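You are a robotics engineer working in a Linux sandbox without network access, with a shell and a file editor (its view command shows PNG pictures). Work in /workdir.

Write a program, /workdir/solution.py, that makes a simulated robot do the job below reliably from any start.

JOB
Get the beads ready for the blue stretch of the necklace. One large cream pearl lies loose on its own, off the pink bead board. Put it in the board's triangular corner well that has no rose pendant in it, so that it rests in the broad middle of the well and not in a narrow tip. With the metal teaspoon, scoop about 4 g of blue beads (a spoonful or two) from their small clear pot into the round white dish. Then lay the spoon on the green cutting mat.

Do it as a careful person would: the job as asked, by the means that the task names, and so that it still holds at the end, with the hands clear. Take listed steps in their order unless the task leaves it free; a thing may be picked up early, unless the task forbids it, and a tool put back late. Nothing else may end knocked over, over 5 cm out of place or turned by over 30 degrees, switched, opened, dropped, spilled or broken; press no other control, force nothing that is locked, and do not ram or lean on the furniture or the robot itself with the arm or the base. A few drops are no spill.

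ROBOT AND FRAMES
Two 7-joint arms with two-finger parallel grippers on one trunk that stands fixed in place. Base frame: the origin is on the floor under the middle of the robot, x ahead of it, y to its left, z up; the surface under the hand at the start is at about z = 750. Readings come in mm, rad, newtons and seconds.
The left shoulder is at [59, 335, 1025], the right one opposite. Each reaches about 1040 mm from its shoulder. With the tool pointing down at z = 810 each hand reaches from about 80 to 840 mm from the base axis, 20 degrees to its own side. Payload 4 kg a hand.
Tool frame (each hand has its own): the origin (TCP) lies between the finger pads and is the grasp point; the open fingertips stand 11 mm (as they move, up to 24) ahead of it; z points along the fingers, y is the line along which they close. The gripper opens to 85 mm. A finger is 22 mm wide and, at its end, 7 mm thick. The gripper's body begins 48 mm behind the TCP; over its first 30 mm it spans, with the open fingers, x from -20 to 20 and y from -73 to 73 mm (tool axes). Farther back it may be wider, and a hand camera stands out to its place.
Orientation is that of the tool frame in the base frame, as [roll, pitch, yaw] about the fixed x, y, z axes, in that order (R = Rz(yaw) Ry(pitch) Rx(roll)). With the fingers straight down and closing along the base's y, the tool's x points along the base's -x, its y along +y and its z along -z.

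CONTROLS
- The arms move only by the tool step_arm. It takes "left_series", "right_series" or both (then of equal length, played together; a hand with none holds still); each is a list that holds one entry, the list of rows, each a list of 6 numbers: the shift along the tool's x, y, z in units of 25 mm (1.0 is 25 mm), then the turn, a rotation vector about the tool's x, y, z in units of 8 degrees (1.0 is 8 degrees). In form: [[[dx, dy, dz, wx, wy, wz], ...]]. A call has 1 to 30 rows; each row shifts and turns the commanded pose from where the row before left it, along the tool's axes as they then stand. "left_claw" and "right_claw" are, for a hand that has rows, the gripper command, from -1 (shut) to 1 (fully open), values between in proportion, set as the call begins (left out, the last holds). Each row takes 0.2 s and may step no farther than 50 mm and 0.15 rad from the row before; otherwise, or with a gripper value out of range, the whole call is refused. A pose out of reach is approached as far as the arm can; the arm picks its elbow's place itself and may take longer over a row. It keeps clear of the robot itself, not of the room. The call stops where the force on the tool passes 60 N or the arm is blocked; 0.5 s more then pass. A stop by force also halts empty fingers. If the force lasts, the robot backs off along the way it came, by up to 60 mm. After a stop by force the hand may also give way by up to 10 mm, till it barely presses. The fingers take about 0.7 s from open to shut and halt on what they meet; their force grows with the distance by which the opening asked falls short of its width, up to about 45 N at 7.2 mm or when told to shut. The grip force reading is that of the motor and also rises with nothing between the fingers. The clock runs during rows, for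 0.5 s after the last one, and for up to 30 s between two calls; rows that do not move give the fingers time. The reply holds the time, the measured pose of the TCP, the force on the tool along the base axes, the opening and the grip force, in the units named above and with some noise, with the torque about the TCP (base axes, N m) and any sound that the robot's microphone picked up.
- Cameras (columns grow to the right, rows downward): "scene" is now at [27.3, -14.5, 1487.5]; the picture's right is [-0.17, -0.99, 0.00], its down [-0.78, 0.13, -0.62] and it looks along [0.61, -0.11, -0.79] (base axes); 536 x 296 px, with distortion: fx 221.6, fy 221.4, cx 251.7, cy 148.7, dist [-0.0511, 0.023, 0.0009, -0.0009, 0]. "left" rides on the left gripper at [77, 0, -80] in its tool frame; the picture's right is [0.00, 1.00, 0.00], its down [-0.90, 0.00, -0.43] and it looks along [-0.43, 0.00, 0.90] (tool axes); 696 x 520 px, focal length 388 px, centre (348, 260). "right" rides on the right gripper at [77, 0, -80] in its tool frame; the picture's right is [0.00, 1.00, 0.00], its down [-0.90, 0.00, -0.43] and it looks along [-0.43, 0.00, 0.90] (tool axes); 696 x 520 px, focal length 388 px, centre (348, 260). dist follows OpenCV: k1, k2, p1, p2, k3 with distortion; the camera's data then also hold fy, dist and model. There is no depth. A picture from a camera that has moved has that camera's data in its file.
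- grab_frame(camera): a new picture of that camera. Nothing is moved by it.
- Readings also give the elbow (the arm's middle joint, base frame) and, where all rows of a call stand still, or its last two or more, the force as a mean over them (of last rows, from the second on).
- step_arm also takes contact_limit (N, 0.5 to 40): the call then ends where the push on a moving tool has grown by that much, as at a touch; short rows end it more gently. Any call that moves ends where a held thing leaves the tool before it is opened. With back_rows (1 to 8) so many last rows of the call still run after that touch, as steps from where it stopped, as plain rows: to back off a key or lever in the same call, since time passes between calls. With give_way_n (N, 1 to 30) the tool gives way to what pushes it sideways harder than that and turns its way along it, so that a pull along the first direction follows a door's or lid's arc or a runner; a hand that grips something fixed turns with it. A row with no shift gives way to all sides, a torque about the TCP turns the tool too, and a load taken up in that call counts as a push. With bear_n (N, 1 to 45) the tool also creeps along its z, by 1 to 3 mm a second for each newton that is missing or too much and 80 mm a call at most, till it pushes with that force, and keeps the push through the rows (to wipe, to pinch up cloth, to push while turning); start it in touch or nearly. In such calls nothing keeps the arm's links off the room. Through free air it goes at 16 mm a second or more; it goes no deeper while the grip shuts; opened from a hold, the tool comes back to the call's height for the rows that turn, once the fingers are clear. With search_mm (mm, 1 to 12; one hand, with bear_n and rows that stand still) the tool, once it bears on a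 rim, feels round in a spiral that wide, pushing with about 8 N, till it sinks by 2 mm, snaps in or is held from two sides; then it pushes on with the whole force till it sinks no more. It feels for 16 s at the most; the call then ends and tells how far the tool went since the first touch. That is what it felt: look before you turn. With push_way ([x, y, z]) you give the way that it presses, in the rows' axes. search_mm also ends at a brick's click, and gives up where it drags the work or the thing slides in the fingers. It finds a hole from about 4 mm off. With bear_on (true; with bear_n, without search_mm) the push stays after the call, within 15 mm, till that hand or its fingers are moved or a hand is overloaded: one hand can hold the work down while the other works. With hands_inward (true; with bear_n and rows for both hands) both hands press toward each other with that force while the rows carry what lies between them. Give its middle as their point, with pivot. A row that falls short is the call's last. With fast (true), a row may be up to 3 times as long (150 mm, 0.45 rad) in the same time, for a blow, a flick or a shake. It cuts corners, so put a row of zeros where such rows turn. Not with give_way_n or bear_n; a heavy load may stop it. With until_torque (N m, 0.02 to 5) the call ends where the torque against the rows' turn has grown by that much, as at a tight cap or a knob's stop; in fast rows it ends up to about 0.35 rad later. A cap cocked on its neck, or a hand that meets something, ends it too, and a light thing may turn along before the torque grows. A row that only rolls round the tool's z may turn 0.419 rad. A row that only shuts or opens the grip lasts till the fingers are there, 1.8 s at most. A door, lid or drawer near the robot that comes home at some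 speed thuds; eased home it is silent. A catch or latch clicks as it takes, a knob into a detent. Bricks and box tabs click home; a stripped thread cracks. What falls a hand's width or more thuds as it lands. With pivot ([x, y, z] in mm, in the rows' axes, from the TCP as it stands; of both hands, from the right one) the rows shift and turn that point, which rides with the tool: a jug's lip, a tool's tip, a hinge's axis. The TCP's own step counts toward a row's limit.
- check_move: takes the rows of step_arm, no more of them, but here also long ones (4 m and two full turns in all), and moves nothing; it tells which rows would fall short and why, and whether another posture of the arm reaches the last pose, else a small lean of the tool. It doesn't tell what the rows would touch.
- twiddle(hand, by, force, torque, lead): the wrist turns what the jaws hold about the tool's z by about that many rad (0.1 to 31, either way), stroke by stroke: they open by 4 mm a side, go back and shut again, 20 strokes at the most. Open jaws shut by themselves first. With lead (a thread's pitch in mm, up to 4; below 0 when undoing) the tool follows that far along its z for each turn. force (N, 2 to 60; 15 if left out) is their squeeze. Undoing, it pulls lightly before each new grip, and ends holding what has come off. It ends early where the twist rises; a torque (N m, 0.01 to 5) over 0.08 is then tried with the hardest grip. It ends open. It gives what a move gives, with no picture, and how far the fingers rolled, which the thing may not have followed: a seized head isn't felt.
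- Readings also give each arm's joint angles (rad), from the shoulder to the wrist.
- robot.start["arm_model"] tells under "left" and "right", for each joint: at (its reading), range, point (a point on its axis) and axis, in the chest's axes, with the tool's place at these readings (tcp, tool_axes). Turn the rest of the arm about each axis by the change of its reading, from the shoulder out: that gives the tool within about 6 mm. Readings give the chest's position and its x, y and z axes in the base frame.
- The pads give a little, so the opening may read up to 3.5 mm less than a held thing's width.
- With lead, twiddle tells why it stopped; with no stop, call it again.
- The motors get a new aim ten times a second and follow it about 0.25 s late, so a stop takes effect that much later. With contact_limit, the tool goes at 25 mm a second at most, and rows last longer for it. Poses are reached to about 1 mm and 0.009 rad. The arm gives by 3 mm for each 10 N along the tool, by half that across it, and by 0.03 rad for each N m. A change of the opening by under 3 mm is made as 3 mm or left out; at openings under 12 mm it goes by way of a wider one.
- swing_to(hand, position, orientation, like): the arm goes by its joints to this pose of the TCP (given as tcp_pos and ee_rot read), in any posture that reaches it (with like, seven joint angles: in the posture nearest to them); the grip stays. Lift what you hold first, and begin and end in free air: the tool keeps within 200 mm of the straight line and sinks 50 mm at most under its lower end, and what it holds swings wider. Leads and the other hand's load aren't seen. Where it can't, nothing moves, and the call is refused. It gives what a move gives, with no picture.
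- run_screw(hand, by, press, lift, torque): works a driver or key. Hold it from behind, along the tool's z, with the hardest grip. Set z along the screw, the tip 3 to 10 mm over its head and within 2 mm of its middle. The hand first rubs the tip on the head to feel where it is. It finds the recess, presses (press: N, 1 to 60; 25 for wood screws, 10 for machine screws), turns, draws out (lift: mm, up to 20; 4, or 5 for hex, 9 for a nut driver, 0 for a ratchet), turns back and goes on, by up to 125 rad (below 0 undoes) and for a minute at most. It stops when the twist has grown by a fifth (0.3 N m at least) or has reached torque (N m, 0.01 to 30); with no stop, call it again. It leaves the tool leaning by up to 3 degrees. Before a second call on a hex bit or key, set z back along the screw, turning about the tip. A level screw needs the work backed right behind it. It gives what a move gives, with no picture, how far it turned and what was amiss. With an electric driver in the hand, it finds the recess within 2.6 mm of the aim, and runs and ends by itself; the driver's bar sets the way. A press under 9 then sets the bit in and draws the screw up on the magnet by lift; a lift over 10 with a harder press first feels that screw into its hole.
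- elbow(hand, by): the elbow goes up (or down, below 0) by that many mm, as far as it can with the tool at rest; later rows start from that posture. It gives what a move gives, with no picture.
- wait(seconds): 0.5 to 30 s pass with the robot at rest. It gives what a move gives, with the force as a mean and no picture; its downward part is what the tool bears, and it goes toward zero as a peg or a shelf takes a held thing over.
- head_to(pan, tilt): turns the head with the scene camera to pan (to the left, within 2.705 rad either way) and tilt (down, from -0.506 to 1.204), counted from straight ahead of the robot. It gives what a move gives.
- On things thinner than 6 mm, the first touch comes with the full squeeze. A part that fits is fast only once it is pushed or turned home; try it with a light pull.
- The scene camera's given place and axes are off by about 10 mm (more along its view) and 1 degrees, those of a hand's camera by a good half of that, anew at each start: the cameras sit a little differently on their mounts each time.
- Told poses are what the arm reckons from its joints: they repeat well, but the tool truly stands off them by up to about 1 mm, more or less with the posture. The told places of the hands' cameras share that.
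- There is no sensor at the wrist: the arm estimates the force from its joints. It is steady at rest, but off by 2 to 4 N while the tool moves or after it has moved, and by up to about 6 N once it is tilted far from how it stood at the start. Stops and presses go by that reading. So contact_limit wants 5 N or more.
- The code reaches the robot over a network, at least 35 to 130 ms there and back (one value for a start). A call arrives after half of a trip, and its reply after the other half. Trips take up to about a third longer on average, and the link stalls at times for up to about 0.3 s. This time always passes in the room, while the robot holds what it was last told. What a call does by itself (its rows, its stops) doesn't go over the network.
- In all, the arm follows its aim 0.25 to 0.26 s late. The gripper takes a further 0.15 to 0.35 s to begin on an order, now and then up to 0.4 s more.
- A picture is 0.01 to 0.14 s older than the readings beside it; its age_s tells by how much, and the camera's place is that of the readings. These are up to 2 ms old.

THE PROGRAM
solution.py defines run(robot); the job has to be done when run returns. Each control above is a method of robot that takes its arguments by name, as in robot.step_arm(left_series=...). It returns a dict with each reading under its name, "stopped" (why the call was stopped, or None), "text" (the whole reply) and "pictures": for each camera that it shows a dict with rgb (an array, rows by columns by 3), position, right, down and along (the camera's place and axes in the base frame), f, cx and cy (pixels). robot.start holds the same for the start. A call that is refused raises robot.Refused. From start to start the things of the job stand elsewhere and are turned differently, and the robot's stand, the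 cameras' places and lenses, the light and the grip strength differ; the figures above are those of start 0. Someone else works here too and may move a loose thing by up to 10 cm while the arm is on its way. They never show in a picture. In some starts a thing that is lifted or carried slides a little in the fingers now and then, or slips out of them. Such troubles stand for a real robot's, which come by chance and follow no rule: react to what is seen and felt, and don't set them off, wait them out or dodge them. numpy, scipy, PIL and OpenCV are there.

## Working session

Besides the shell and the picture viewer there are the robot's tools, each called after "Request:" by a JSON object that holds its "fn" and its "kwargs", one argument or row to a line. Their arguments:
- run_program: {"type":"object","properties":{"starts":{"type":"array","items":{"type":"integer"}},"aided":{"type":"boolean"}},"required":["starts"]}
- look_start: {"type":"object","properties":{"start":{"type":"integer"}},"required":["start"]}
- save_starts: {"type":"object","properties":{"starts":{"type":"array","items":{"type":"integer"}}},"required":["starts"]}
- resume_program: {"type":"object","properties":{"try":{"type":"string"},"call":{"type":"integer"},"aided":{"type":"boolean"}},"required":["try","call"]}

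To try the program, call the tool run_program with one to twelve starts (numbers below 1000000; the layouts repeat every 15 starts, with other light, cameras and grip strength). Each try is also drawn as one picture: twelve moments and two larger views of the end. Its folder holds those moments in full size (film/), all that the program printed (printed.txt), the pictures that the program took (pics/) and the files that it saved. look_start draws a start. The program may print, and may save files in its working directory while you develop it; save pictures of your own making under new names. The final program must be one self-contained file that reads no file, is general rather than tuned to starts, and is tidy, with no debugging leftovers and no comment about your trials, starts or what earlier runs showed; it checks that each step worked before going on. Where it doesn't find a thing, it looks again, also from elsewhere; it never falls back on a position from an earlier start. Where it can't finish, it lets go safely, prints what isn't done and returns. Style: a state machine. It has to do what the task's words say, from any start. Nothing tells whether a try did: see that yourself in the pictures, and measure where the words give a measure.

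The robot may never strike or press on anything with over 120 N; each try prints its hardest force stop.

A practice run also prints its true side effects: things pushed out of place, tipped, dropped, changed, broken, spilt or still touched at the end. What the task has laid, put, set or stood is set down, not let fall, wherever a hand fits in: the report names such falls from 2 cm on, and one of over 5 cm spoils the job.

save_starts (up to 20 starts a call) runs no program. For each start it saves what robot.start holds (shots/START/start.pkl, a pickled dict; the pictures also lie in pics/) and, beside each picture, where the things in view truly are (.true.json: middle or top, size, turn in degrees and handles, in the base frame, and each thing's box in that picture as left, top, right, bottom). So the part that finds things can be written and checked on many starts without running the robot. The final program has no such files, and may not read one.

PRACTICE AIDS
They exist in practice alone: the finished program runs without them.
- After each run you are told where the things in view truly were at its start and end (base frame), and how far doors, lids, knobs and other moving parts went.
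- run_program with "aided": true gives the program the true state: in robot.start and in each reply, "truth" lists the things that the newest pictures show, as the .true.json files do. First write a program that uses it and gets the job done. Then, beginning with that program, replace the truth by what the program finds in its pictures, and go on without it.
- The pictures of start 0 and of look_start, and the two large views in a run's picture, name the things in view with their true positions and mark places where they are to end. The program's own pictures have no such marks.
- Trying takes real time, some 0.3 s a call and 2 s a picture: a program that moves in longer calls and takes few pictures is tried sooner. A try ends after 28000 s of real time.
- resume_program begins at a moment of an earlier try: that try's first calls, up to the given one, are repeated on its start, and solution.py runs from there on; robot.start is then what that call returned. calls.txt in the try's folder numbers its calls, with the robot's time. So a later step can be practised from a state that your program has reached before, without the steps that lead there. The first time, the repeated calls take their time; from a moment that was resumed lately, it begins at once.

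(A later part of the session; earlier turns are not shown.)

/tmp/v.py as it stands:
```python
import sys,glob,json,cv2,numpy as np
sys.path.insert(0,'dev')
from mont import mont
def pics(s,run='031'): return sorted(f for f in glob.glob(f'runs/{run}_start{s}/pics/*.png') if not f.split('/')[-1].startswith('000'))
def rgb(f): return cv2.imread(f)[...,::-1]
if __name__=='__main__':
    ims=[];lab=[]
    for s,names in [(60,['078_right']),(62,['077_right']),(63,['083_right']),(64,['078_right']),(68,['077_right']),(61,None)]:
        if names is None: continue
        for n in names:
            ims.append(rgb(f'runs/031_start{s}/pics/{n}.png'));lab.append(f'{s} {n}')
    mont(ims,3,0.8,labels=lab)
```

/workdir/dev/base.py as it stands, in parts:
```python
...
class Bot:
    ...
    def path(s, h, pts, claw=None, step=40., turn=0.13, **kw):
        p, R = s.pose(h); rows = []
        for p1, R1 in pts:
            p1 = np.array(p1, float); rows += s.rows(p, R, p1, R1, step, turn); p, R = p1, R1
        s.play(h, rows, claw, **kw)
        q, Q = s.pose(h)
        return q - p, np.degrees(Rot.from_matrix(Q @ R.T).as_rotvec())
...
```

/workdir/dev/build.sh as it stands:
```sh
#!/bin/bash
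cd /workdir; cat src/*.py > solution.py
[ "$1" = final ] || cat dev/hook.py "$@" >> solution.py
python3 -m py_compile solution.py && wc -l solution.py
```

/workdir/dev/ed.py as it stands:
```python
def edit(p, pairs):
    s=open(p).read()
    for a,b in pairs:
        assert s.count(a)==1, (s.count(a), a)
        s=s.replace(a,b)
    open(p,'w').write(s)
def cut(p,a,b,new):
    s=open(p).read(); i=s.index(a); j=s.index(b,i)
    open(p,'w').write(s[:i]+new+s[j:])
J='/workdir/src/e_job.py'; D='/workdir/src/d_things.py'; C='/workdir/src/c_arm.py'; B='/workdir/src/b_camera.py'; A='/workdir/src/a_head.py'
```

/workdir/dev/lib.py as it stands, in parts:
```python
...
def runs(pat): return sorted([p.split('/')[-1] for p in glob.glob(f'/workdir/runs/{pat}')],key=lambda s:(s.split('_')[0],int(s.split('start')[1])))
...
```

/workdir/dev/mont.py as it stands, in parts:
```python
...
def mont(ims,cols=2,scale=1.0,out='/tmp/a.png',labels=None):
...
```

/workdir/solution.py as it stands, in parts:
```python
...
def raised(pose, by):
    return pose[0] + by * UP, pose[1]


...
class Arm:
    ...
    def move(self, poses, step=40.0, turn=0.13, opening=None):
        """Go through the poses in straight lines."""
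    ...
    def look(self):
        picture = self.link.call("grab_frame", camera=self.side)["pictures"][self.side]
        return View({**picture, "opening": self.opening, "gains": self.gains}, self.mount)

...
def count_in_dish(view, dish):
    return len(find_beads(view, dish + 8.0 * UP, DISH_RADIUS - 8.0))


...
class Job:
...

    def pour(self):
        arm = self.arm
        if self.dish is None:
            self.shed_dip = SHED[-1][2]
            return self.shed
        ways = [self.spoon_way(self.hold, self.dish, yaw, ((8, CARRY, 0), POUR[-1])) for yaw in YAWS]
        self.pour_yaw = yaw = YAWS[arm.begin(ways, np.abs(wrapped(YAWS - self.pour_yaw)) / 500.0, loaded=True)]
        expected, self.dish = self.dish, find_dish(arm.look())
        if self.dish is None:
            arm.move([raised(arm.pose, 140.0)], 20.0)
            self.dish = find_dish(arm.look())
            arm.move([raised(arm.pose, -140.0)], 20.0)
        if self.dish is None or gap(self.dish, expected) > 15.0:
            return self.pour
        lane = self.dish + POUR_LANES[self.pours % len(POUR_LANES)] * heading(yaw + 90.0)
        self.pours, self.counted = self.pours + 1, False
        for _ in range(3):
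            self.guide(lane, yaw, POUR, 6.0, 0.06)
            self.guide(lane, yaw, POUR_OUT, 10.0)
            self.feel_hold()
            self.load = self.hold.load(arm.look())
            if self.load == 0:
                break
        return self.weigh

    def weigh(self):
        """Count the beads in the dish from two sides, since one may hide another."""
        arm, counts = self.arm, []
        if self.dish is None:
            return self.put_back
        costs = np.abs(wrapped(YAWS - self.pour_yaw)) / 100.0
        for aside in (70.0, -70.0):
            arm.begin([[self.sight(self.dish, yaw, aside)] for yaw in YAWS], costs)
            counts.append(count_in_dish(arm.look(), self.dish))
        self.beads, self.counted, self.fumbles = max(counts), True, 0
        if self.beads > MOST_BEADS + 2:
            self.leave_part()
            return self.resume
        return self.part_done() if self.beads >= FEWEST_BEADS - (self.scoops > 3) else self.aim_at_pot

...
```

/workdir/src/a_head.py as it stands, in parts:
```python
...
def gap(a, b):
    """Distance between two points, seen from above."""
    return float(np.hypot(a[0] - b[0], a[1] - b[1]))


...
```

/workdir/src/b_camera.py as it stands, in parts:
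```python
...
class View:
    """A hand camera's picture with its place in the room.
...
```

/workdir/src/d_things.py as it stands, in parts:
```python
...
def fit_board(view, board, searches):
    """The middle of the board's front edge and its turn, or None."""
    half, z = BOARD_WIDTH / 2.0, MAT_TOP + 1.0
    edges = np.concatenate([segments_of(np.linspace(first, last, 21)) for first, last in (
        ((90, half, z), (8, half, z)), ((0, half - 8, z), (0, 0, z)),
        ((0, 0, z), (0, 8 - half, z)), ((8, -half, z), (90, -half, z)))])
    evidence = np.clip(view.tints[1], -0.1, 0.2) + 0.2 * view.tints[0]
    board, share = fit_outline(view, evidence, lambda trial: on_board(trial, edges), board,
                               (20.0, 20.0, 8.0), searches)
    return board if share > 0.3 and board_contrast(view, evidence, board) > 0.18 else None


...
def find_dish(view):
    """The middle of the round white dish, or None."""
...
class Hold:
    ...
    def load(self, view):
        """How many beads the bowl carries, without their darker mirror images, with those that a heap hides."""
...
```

```bash
cd /workdir; sed -i 's/board_contrast(view, evidence, board) > 0.18/board_contrast(view, evidence, board) > 0.21/' src/d_things.py; cat > /tmp/t4.py <<'E'
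import sys
sys.path.insert(0,'/tmp')
from t1 import *
def two(d):
    out=[]
    for f in sorted(glob.glob(f'/workdir/runs/{d}/shot_*.pkl'))[22:]:
        s=pickle.load(open(f,'rb'))
        if s.get('tag')!='weigh' or 'gains' not in s or 'mount' not in s: continue
        v=View(s,s['mount']); b=s['state']['dish']
        c=find_dish(v)
        out.append((f[14:], -1 if c is None else gap(b,c)))
    return out
if __name__=='__main__':
    R=[d for d in runs('0[123]*') if int(d[:3])>=15]
    with Pool(2) as p: O=sum(p.map(two,R),[])
    A=np.array([o[1] for o in O]); print(len(O), (A<0).sum(), np.percentile(A[A>=0],[50,90,99,100]))
    print([o for o in O if o[1]<0 or o[1]>6])
E
time python3 /tmp/t4.py; python3 - <<'E'
import sys
sys.path.insert(0,'/tmp')
from v import *
P=pics(8082,'032'); P=P[:2]+P[19:37]
mont([rgb(f) for f in P],7,0.33,labels=[f.split('/')[-1] for f in P])
E
```

```text
234 0 [ 0.81  1.31  2.46 30.58]
[('030_start10/shot_061.pkl', 29.84946351178448), ('030_start10/shot_062.pkl', 30.57833801231237)]
real	0m13.898s
user	0m8.213s
sys	0m2.494s
```

View /tmp/a.png

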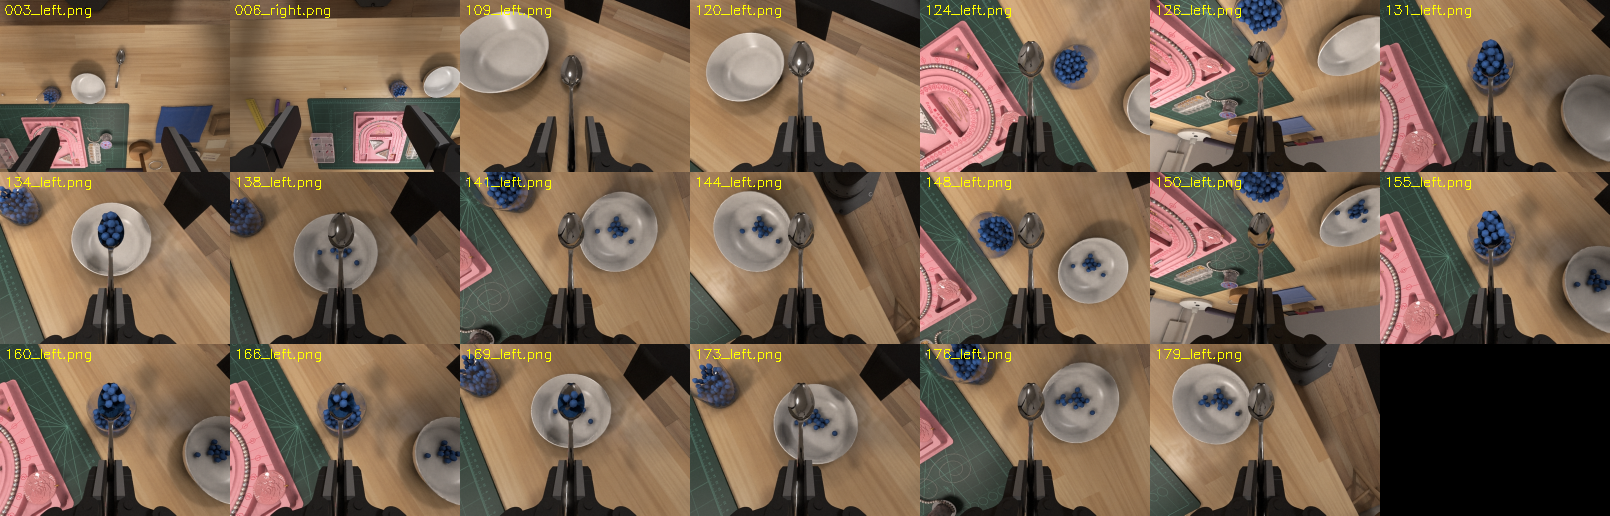

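```bash
cd /workdir; python3 - <<'E'
import sys; sys.path.insert(0,'dev')
from ed import *
edit(J,[('''    def pour(self):
        arm = self.arm
''','''    def see_dish(self):
        """Find the dish under the hand, or else from higher up; gives the picture if the dish is as expected."""
        arm, view = self.arm, self.arm.look()
        expected, self.dish = self.dish, find_dish(view)
        if self.dish is None:
            arm.move([raised(arm.pose, 140.0)], 20.0)
            self.dish = find_dish(arm.look())
            arm.move([raised(arm.pose, -140.0)], 20.0)
        return view if self.dish is not None and gap(self.dish, expected) < 15.0 else None

    def pour(self):
        arm = self.arm
'''),
('''        expected, self.dish = self.dish, find_dish(arm.look())
        if self.dish is None:
            arm.move([raised(arm.pose, 140.0)], 20.0)
            self.dish = find_dish(arm.look())
            arm.move([raised(arm.pose, -140.0)], 20.0)
        if self.dish is None or gap(self.dish, expected) > 15.0:
            return self.pour
''','''        if self.see_dish() is None:
            return self.pour
'''),
('''            counts.append(count_in_dish(arm.look(), self.dish))
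''','''            view = self.see_dish()
            if view is None:
                return self.weigh
            counts.append(count_in_dish(view, self.dish))
''')])
E
dev/build.sh final; awk 'length>120' solution.py; diff runs/032_start72/solution.py solution.py; python3 -m pyflakes solution.py 2>/dev/null
```

```text
1783 solution.py
637a638,650
> def board_contrast(view, evidence, board):
>     """The least drop of evidence across the board's front and its sides in view, of which there has to be one."""
>     half, z = BOARD_WIDTH / 2.0, MAT_TOP + 5.0
>     drops = []
>     for first, last, outward in (((10, half, z), (80, half, z), 90.0), ((10, -half, z), (80, -half, z), -90.0),
>                                  ((0, half - 10, z), (0, 10 - half, z), 180.0)):
>         inside, outside = (on_board(board, np.linspace(first, last, 24) + by * heading(outward)) for by in (-6.0, 6.0))
>         seen = view.shows(inside) & view.shows(outside)
>         if seen.mean() > 0.25:
>             drops.append(np.median((view.sample(evidence, inside) - view.sample(evidence, outside))[seen]))
>     return min(drops) if len(drops) > 1 else 0.0
> 
> 
647c660
<     return board if share > 0.3 else None
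---
>     return board if share > 0.3 and board_contrast(view, evidence, board) > 0.21 else None
1238a1252,1256
>         expected, self.board = self.board, find_board([view])
>         if self.board is None:
>             raise Setback("the board is not where it was seen")
>         if gap(self.board, expected) > 20.0:
>             return self.choose_well
1241c1259
<             raise Setback("the board's front edge was not made out")
---
>             raise Setback("the board's edges were not made out")
1656a1675,1684
>     def see_dish(self):
>         """Find the dish under the hand, or else from higher up; gives the picture if the dish is as expected."""
>         arm, view = self.arm, self.arm.look()
>         expected, self.dish = self.dish, find_dish(view)
>         if self.dish is None:
>             arm.move([raised(arm.pose, 140.0)], 20.0)
>             self.dish = find_dish(arm.look())
>             arm.move([raised(arm.pose, -140.0)], 20.0)
>         return view if self.dish is not None and gap(self.dish, expected) < 15.0 else None
> 
1664,1669c1692
<         expected, self.dish = self.dish, find_dish(arm.look())
<         if self.dish is None:
<             arm.move([raised(arm.pose, 140.0)], 20.0)
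<             self.dish = find_dish(arm.look())
<             arm.move([raised(arm.pose, -140.0)], 20.0)
<         if self.dish is None or gap(self.dish, expected) > 15.0:
---
>         if self.see_dish() is None:
1690c1713,1716
<             counts.append(count_in_dish(arm.look(), self.dish))
---
>             view = self.see_dish()
>             if view is None:
>                 return self.weigh
>             counts.append(count_in_dish(view, self.dish))
```

Request:
{"fn": "run_program", "kwargs": {
  "starts": [7081,63]
}}

```text
start 7081: the program ran to its end; ended at 221 s after 135 calls; force stops 0; side effects: none; picture: runs/033_start7081/film.png
truly, at the start (base frame, mm): 8 mm cream pearl bead middle [600.0, -160.0, 754.0], turned -90.0 degrees; bead board corner well top [744.0, -92.0, 755.0], turned -90.0 degrees; teaspoon middle [519.0, 431.0, 757.0], turned 120.0 degrees; pot of blue beads middle [423.0, 91.0, 780.0], turned -178.0 degrees; sorting dish middle [564.0, 126.0, 766.0], turned -16.0 degrees; cutting mat middle [868.0, 0.0, 751.0], turned -90.0 degrees; cream pearl bead middle [744.0, 8.0, 766.0], turned -69.0 degrees; blue pearl bead middle [745.0, 13.0, 766.0], turned -120.0 degrees; cream pearl bead middle [747.0, 19.0, 766.0], turned -74.0 degrees; microfibre cloth middle [758.0, 533.0, 753.0], its own corners [[653.0, 631.0, 754.0], [658.0, 434.0, 753.0], [856.0, 438.0, 753.0], [852.0, 635.0, 754.0]], 100% lying open; cream pearl bead middle [749.0, 24.0, 766.0], turned -77.0 degrees; blue pearl bead middle [751.0, 30.0, 766.0], turned -75.0 degrees; cream pearl bead middle [753.0, 35.0, 766.0], turned -32.0 degrees; rose pendant middle [730.0, 65.0, 769.0], turned -90.0 degrees; beading line spool middle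 [821.0, 216.0, 773.0], turned -90.0 degrees; cream pearl bead middle [756.0, 40.0, 766.0], turned -89.0 degrees
truly, at the end (base frame, mm): 8 mm cream pearl bead middle [743.0, -92.0, 759.0], turned -90.0 degrees; bead board corner well top [744.0, -93.0, 755.0], turned -90.0 degrees; teaspoon middle [731.0, 196.0, 760.0], turned -45.0 degrees; pot of blue beads middle [422.0, 93.0, 780.0], turned -177.0 degrees; sorting dish middle [564.0, 126.0, 766.0], turned -16.0 degrees; cutting mat middle [868.0, 0.0, 751.0], turned -90.0 degrees
truly, parts that move: 4 mm silver ring lid turns from 0 (shut) to 105 (open) degrees: -0 at the start, -0 to -0 on the way, -0 at the end; 4 mm gold ring lid turns from 0 (shut) to 105 (open) degrees: -0 at the start, -0 to -0 on the way, -0 at the end; 5 mm silver ring lid turns from 0 (shut) to 105 (open) degrees: -0 at the start, -0 to -0 on the way, -0 at the end; 5 mm gold ring lid turns from 0 (shut) to 105 (open) degrees: -0 at the start, -0 to -0 on the way, -0 at the end; 6 mm silver ring lid turns from 0 (shut) to 105 (open) degrees: -0 at the start, -0 to -0 on the way, -0 at the end; 6 mm gold ring lid turns from 0 (shut) to 105 (open) degrees: -0 at the start, -0 to -0 on the way, -0 at the end; 7 mm silver ring lid turns from 0 (shut) to 105 (open) degrees: -0 at the start, -0 to -0 on the way, -0 at the end; beading line end turns from 0 (shut) to 150 (open) degrees: 0 at the start, 0 to 0 on the way, 0 at the end
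take_spoon: the spoon is not where it was seen
The job is done; the dish holds 16 beads, about 3.7 g.

start 63: the program ran to its end; ended at 182 s after 119 calls; force stops 0; side effects: none; picture: runs/033_start63/film.png
truly, at the start (base frame, mm): 8 mm cream pearl bead middle [550.0, -260.0, 754.0], turned -90.0 degrees; bead board corner well top [694.0, -192.0, 755.0], turned -90.0 degrees; teaspoon middle [360.0, 374.0, 757.0], turned 113.0 degrees; pot of blue beads middle [415.0, -191.0, 780.0], turned -102.0 degrees; sorting dish middle [509.0, -13.0, 766.0], turned 46.0 degrees; cutting mat middle [818.0, -100.0, 751.0], turned -90.0 degrees; rose pendant middle [680.0, -35.0, 769.0], turned -90.0 degrees; beading line spool middle [771.0, 116.0, 773.0], turned -90.0 degrees; pliers middle [678.0, -538.0, 758.0], turned -20.0 degrees
truly, at the end (base frame, mm): bead board corner well top [695.0, -194.0, 755.0], turned -89.0 degrees; teaspoon middle [696.0, -311.0, 760.0], turned 30.0 degrees; pot of blue beads middle [414.0, -191.0, 780.0], turned -100.0 degrees; sorting dish middle [519.0, 55.0, 766.0], turned 46.0 degrees; cutting mat middle [818.0, -100.0, 751.0], turned -90.0 degrees
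truly, parts that move: 4 mm silver ring lid turns from 0 (shut) to 105 (open) degrees: -0 at the start, -0 to -0 on the way, -0 at the end; 4 mm gold ring lid turns from 0 (shut) to 105 (open) degrees: -0 at the start, -0 to -0 on the way, -0 at the end; 5 mm silver ring lid turns from 0 (shut) to 105 (open) degrees: -0 at the start, -0 to -0 on the way, -0 at the end; 5 mm gold ring lid turns from 0 (shut) to 105 (open) degrees: -0 at the start, -0 to -0 on the way, -0 at the end; 6 mm silver ring lid turns from 0 (shut) to 105 (open) degrees: -0 at the start, -0 to -0 on the way, -0 at the end; 6 mm gold ring lid turns from 0 (shut) to 105 (open) degrees: -0 at the start, -0 to -0 on the way, -0 at the end; 7 mm silver ring lid turns from 0 (shut) to 105 (open) degrees: -0 at the start, -0 to -0 on the way, -0 at the end; beading line end turns from 0 (shut) to 150 (open) degrees: 0 at the start, 0 to 0 on the way, 0 at the end
The job is done; the dish holds 16 beads, about 3.7 g.
```

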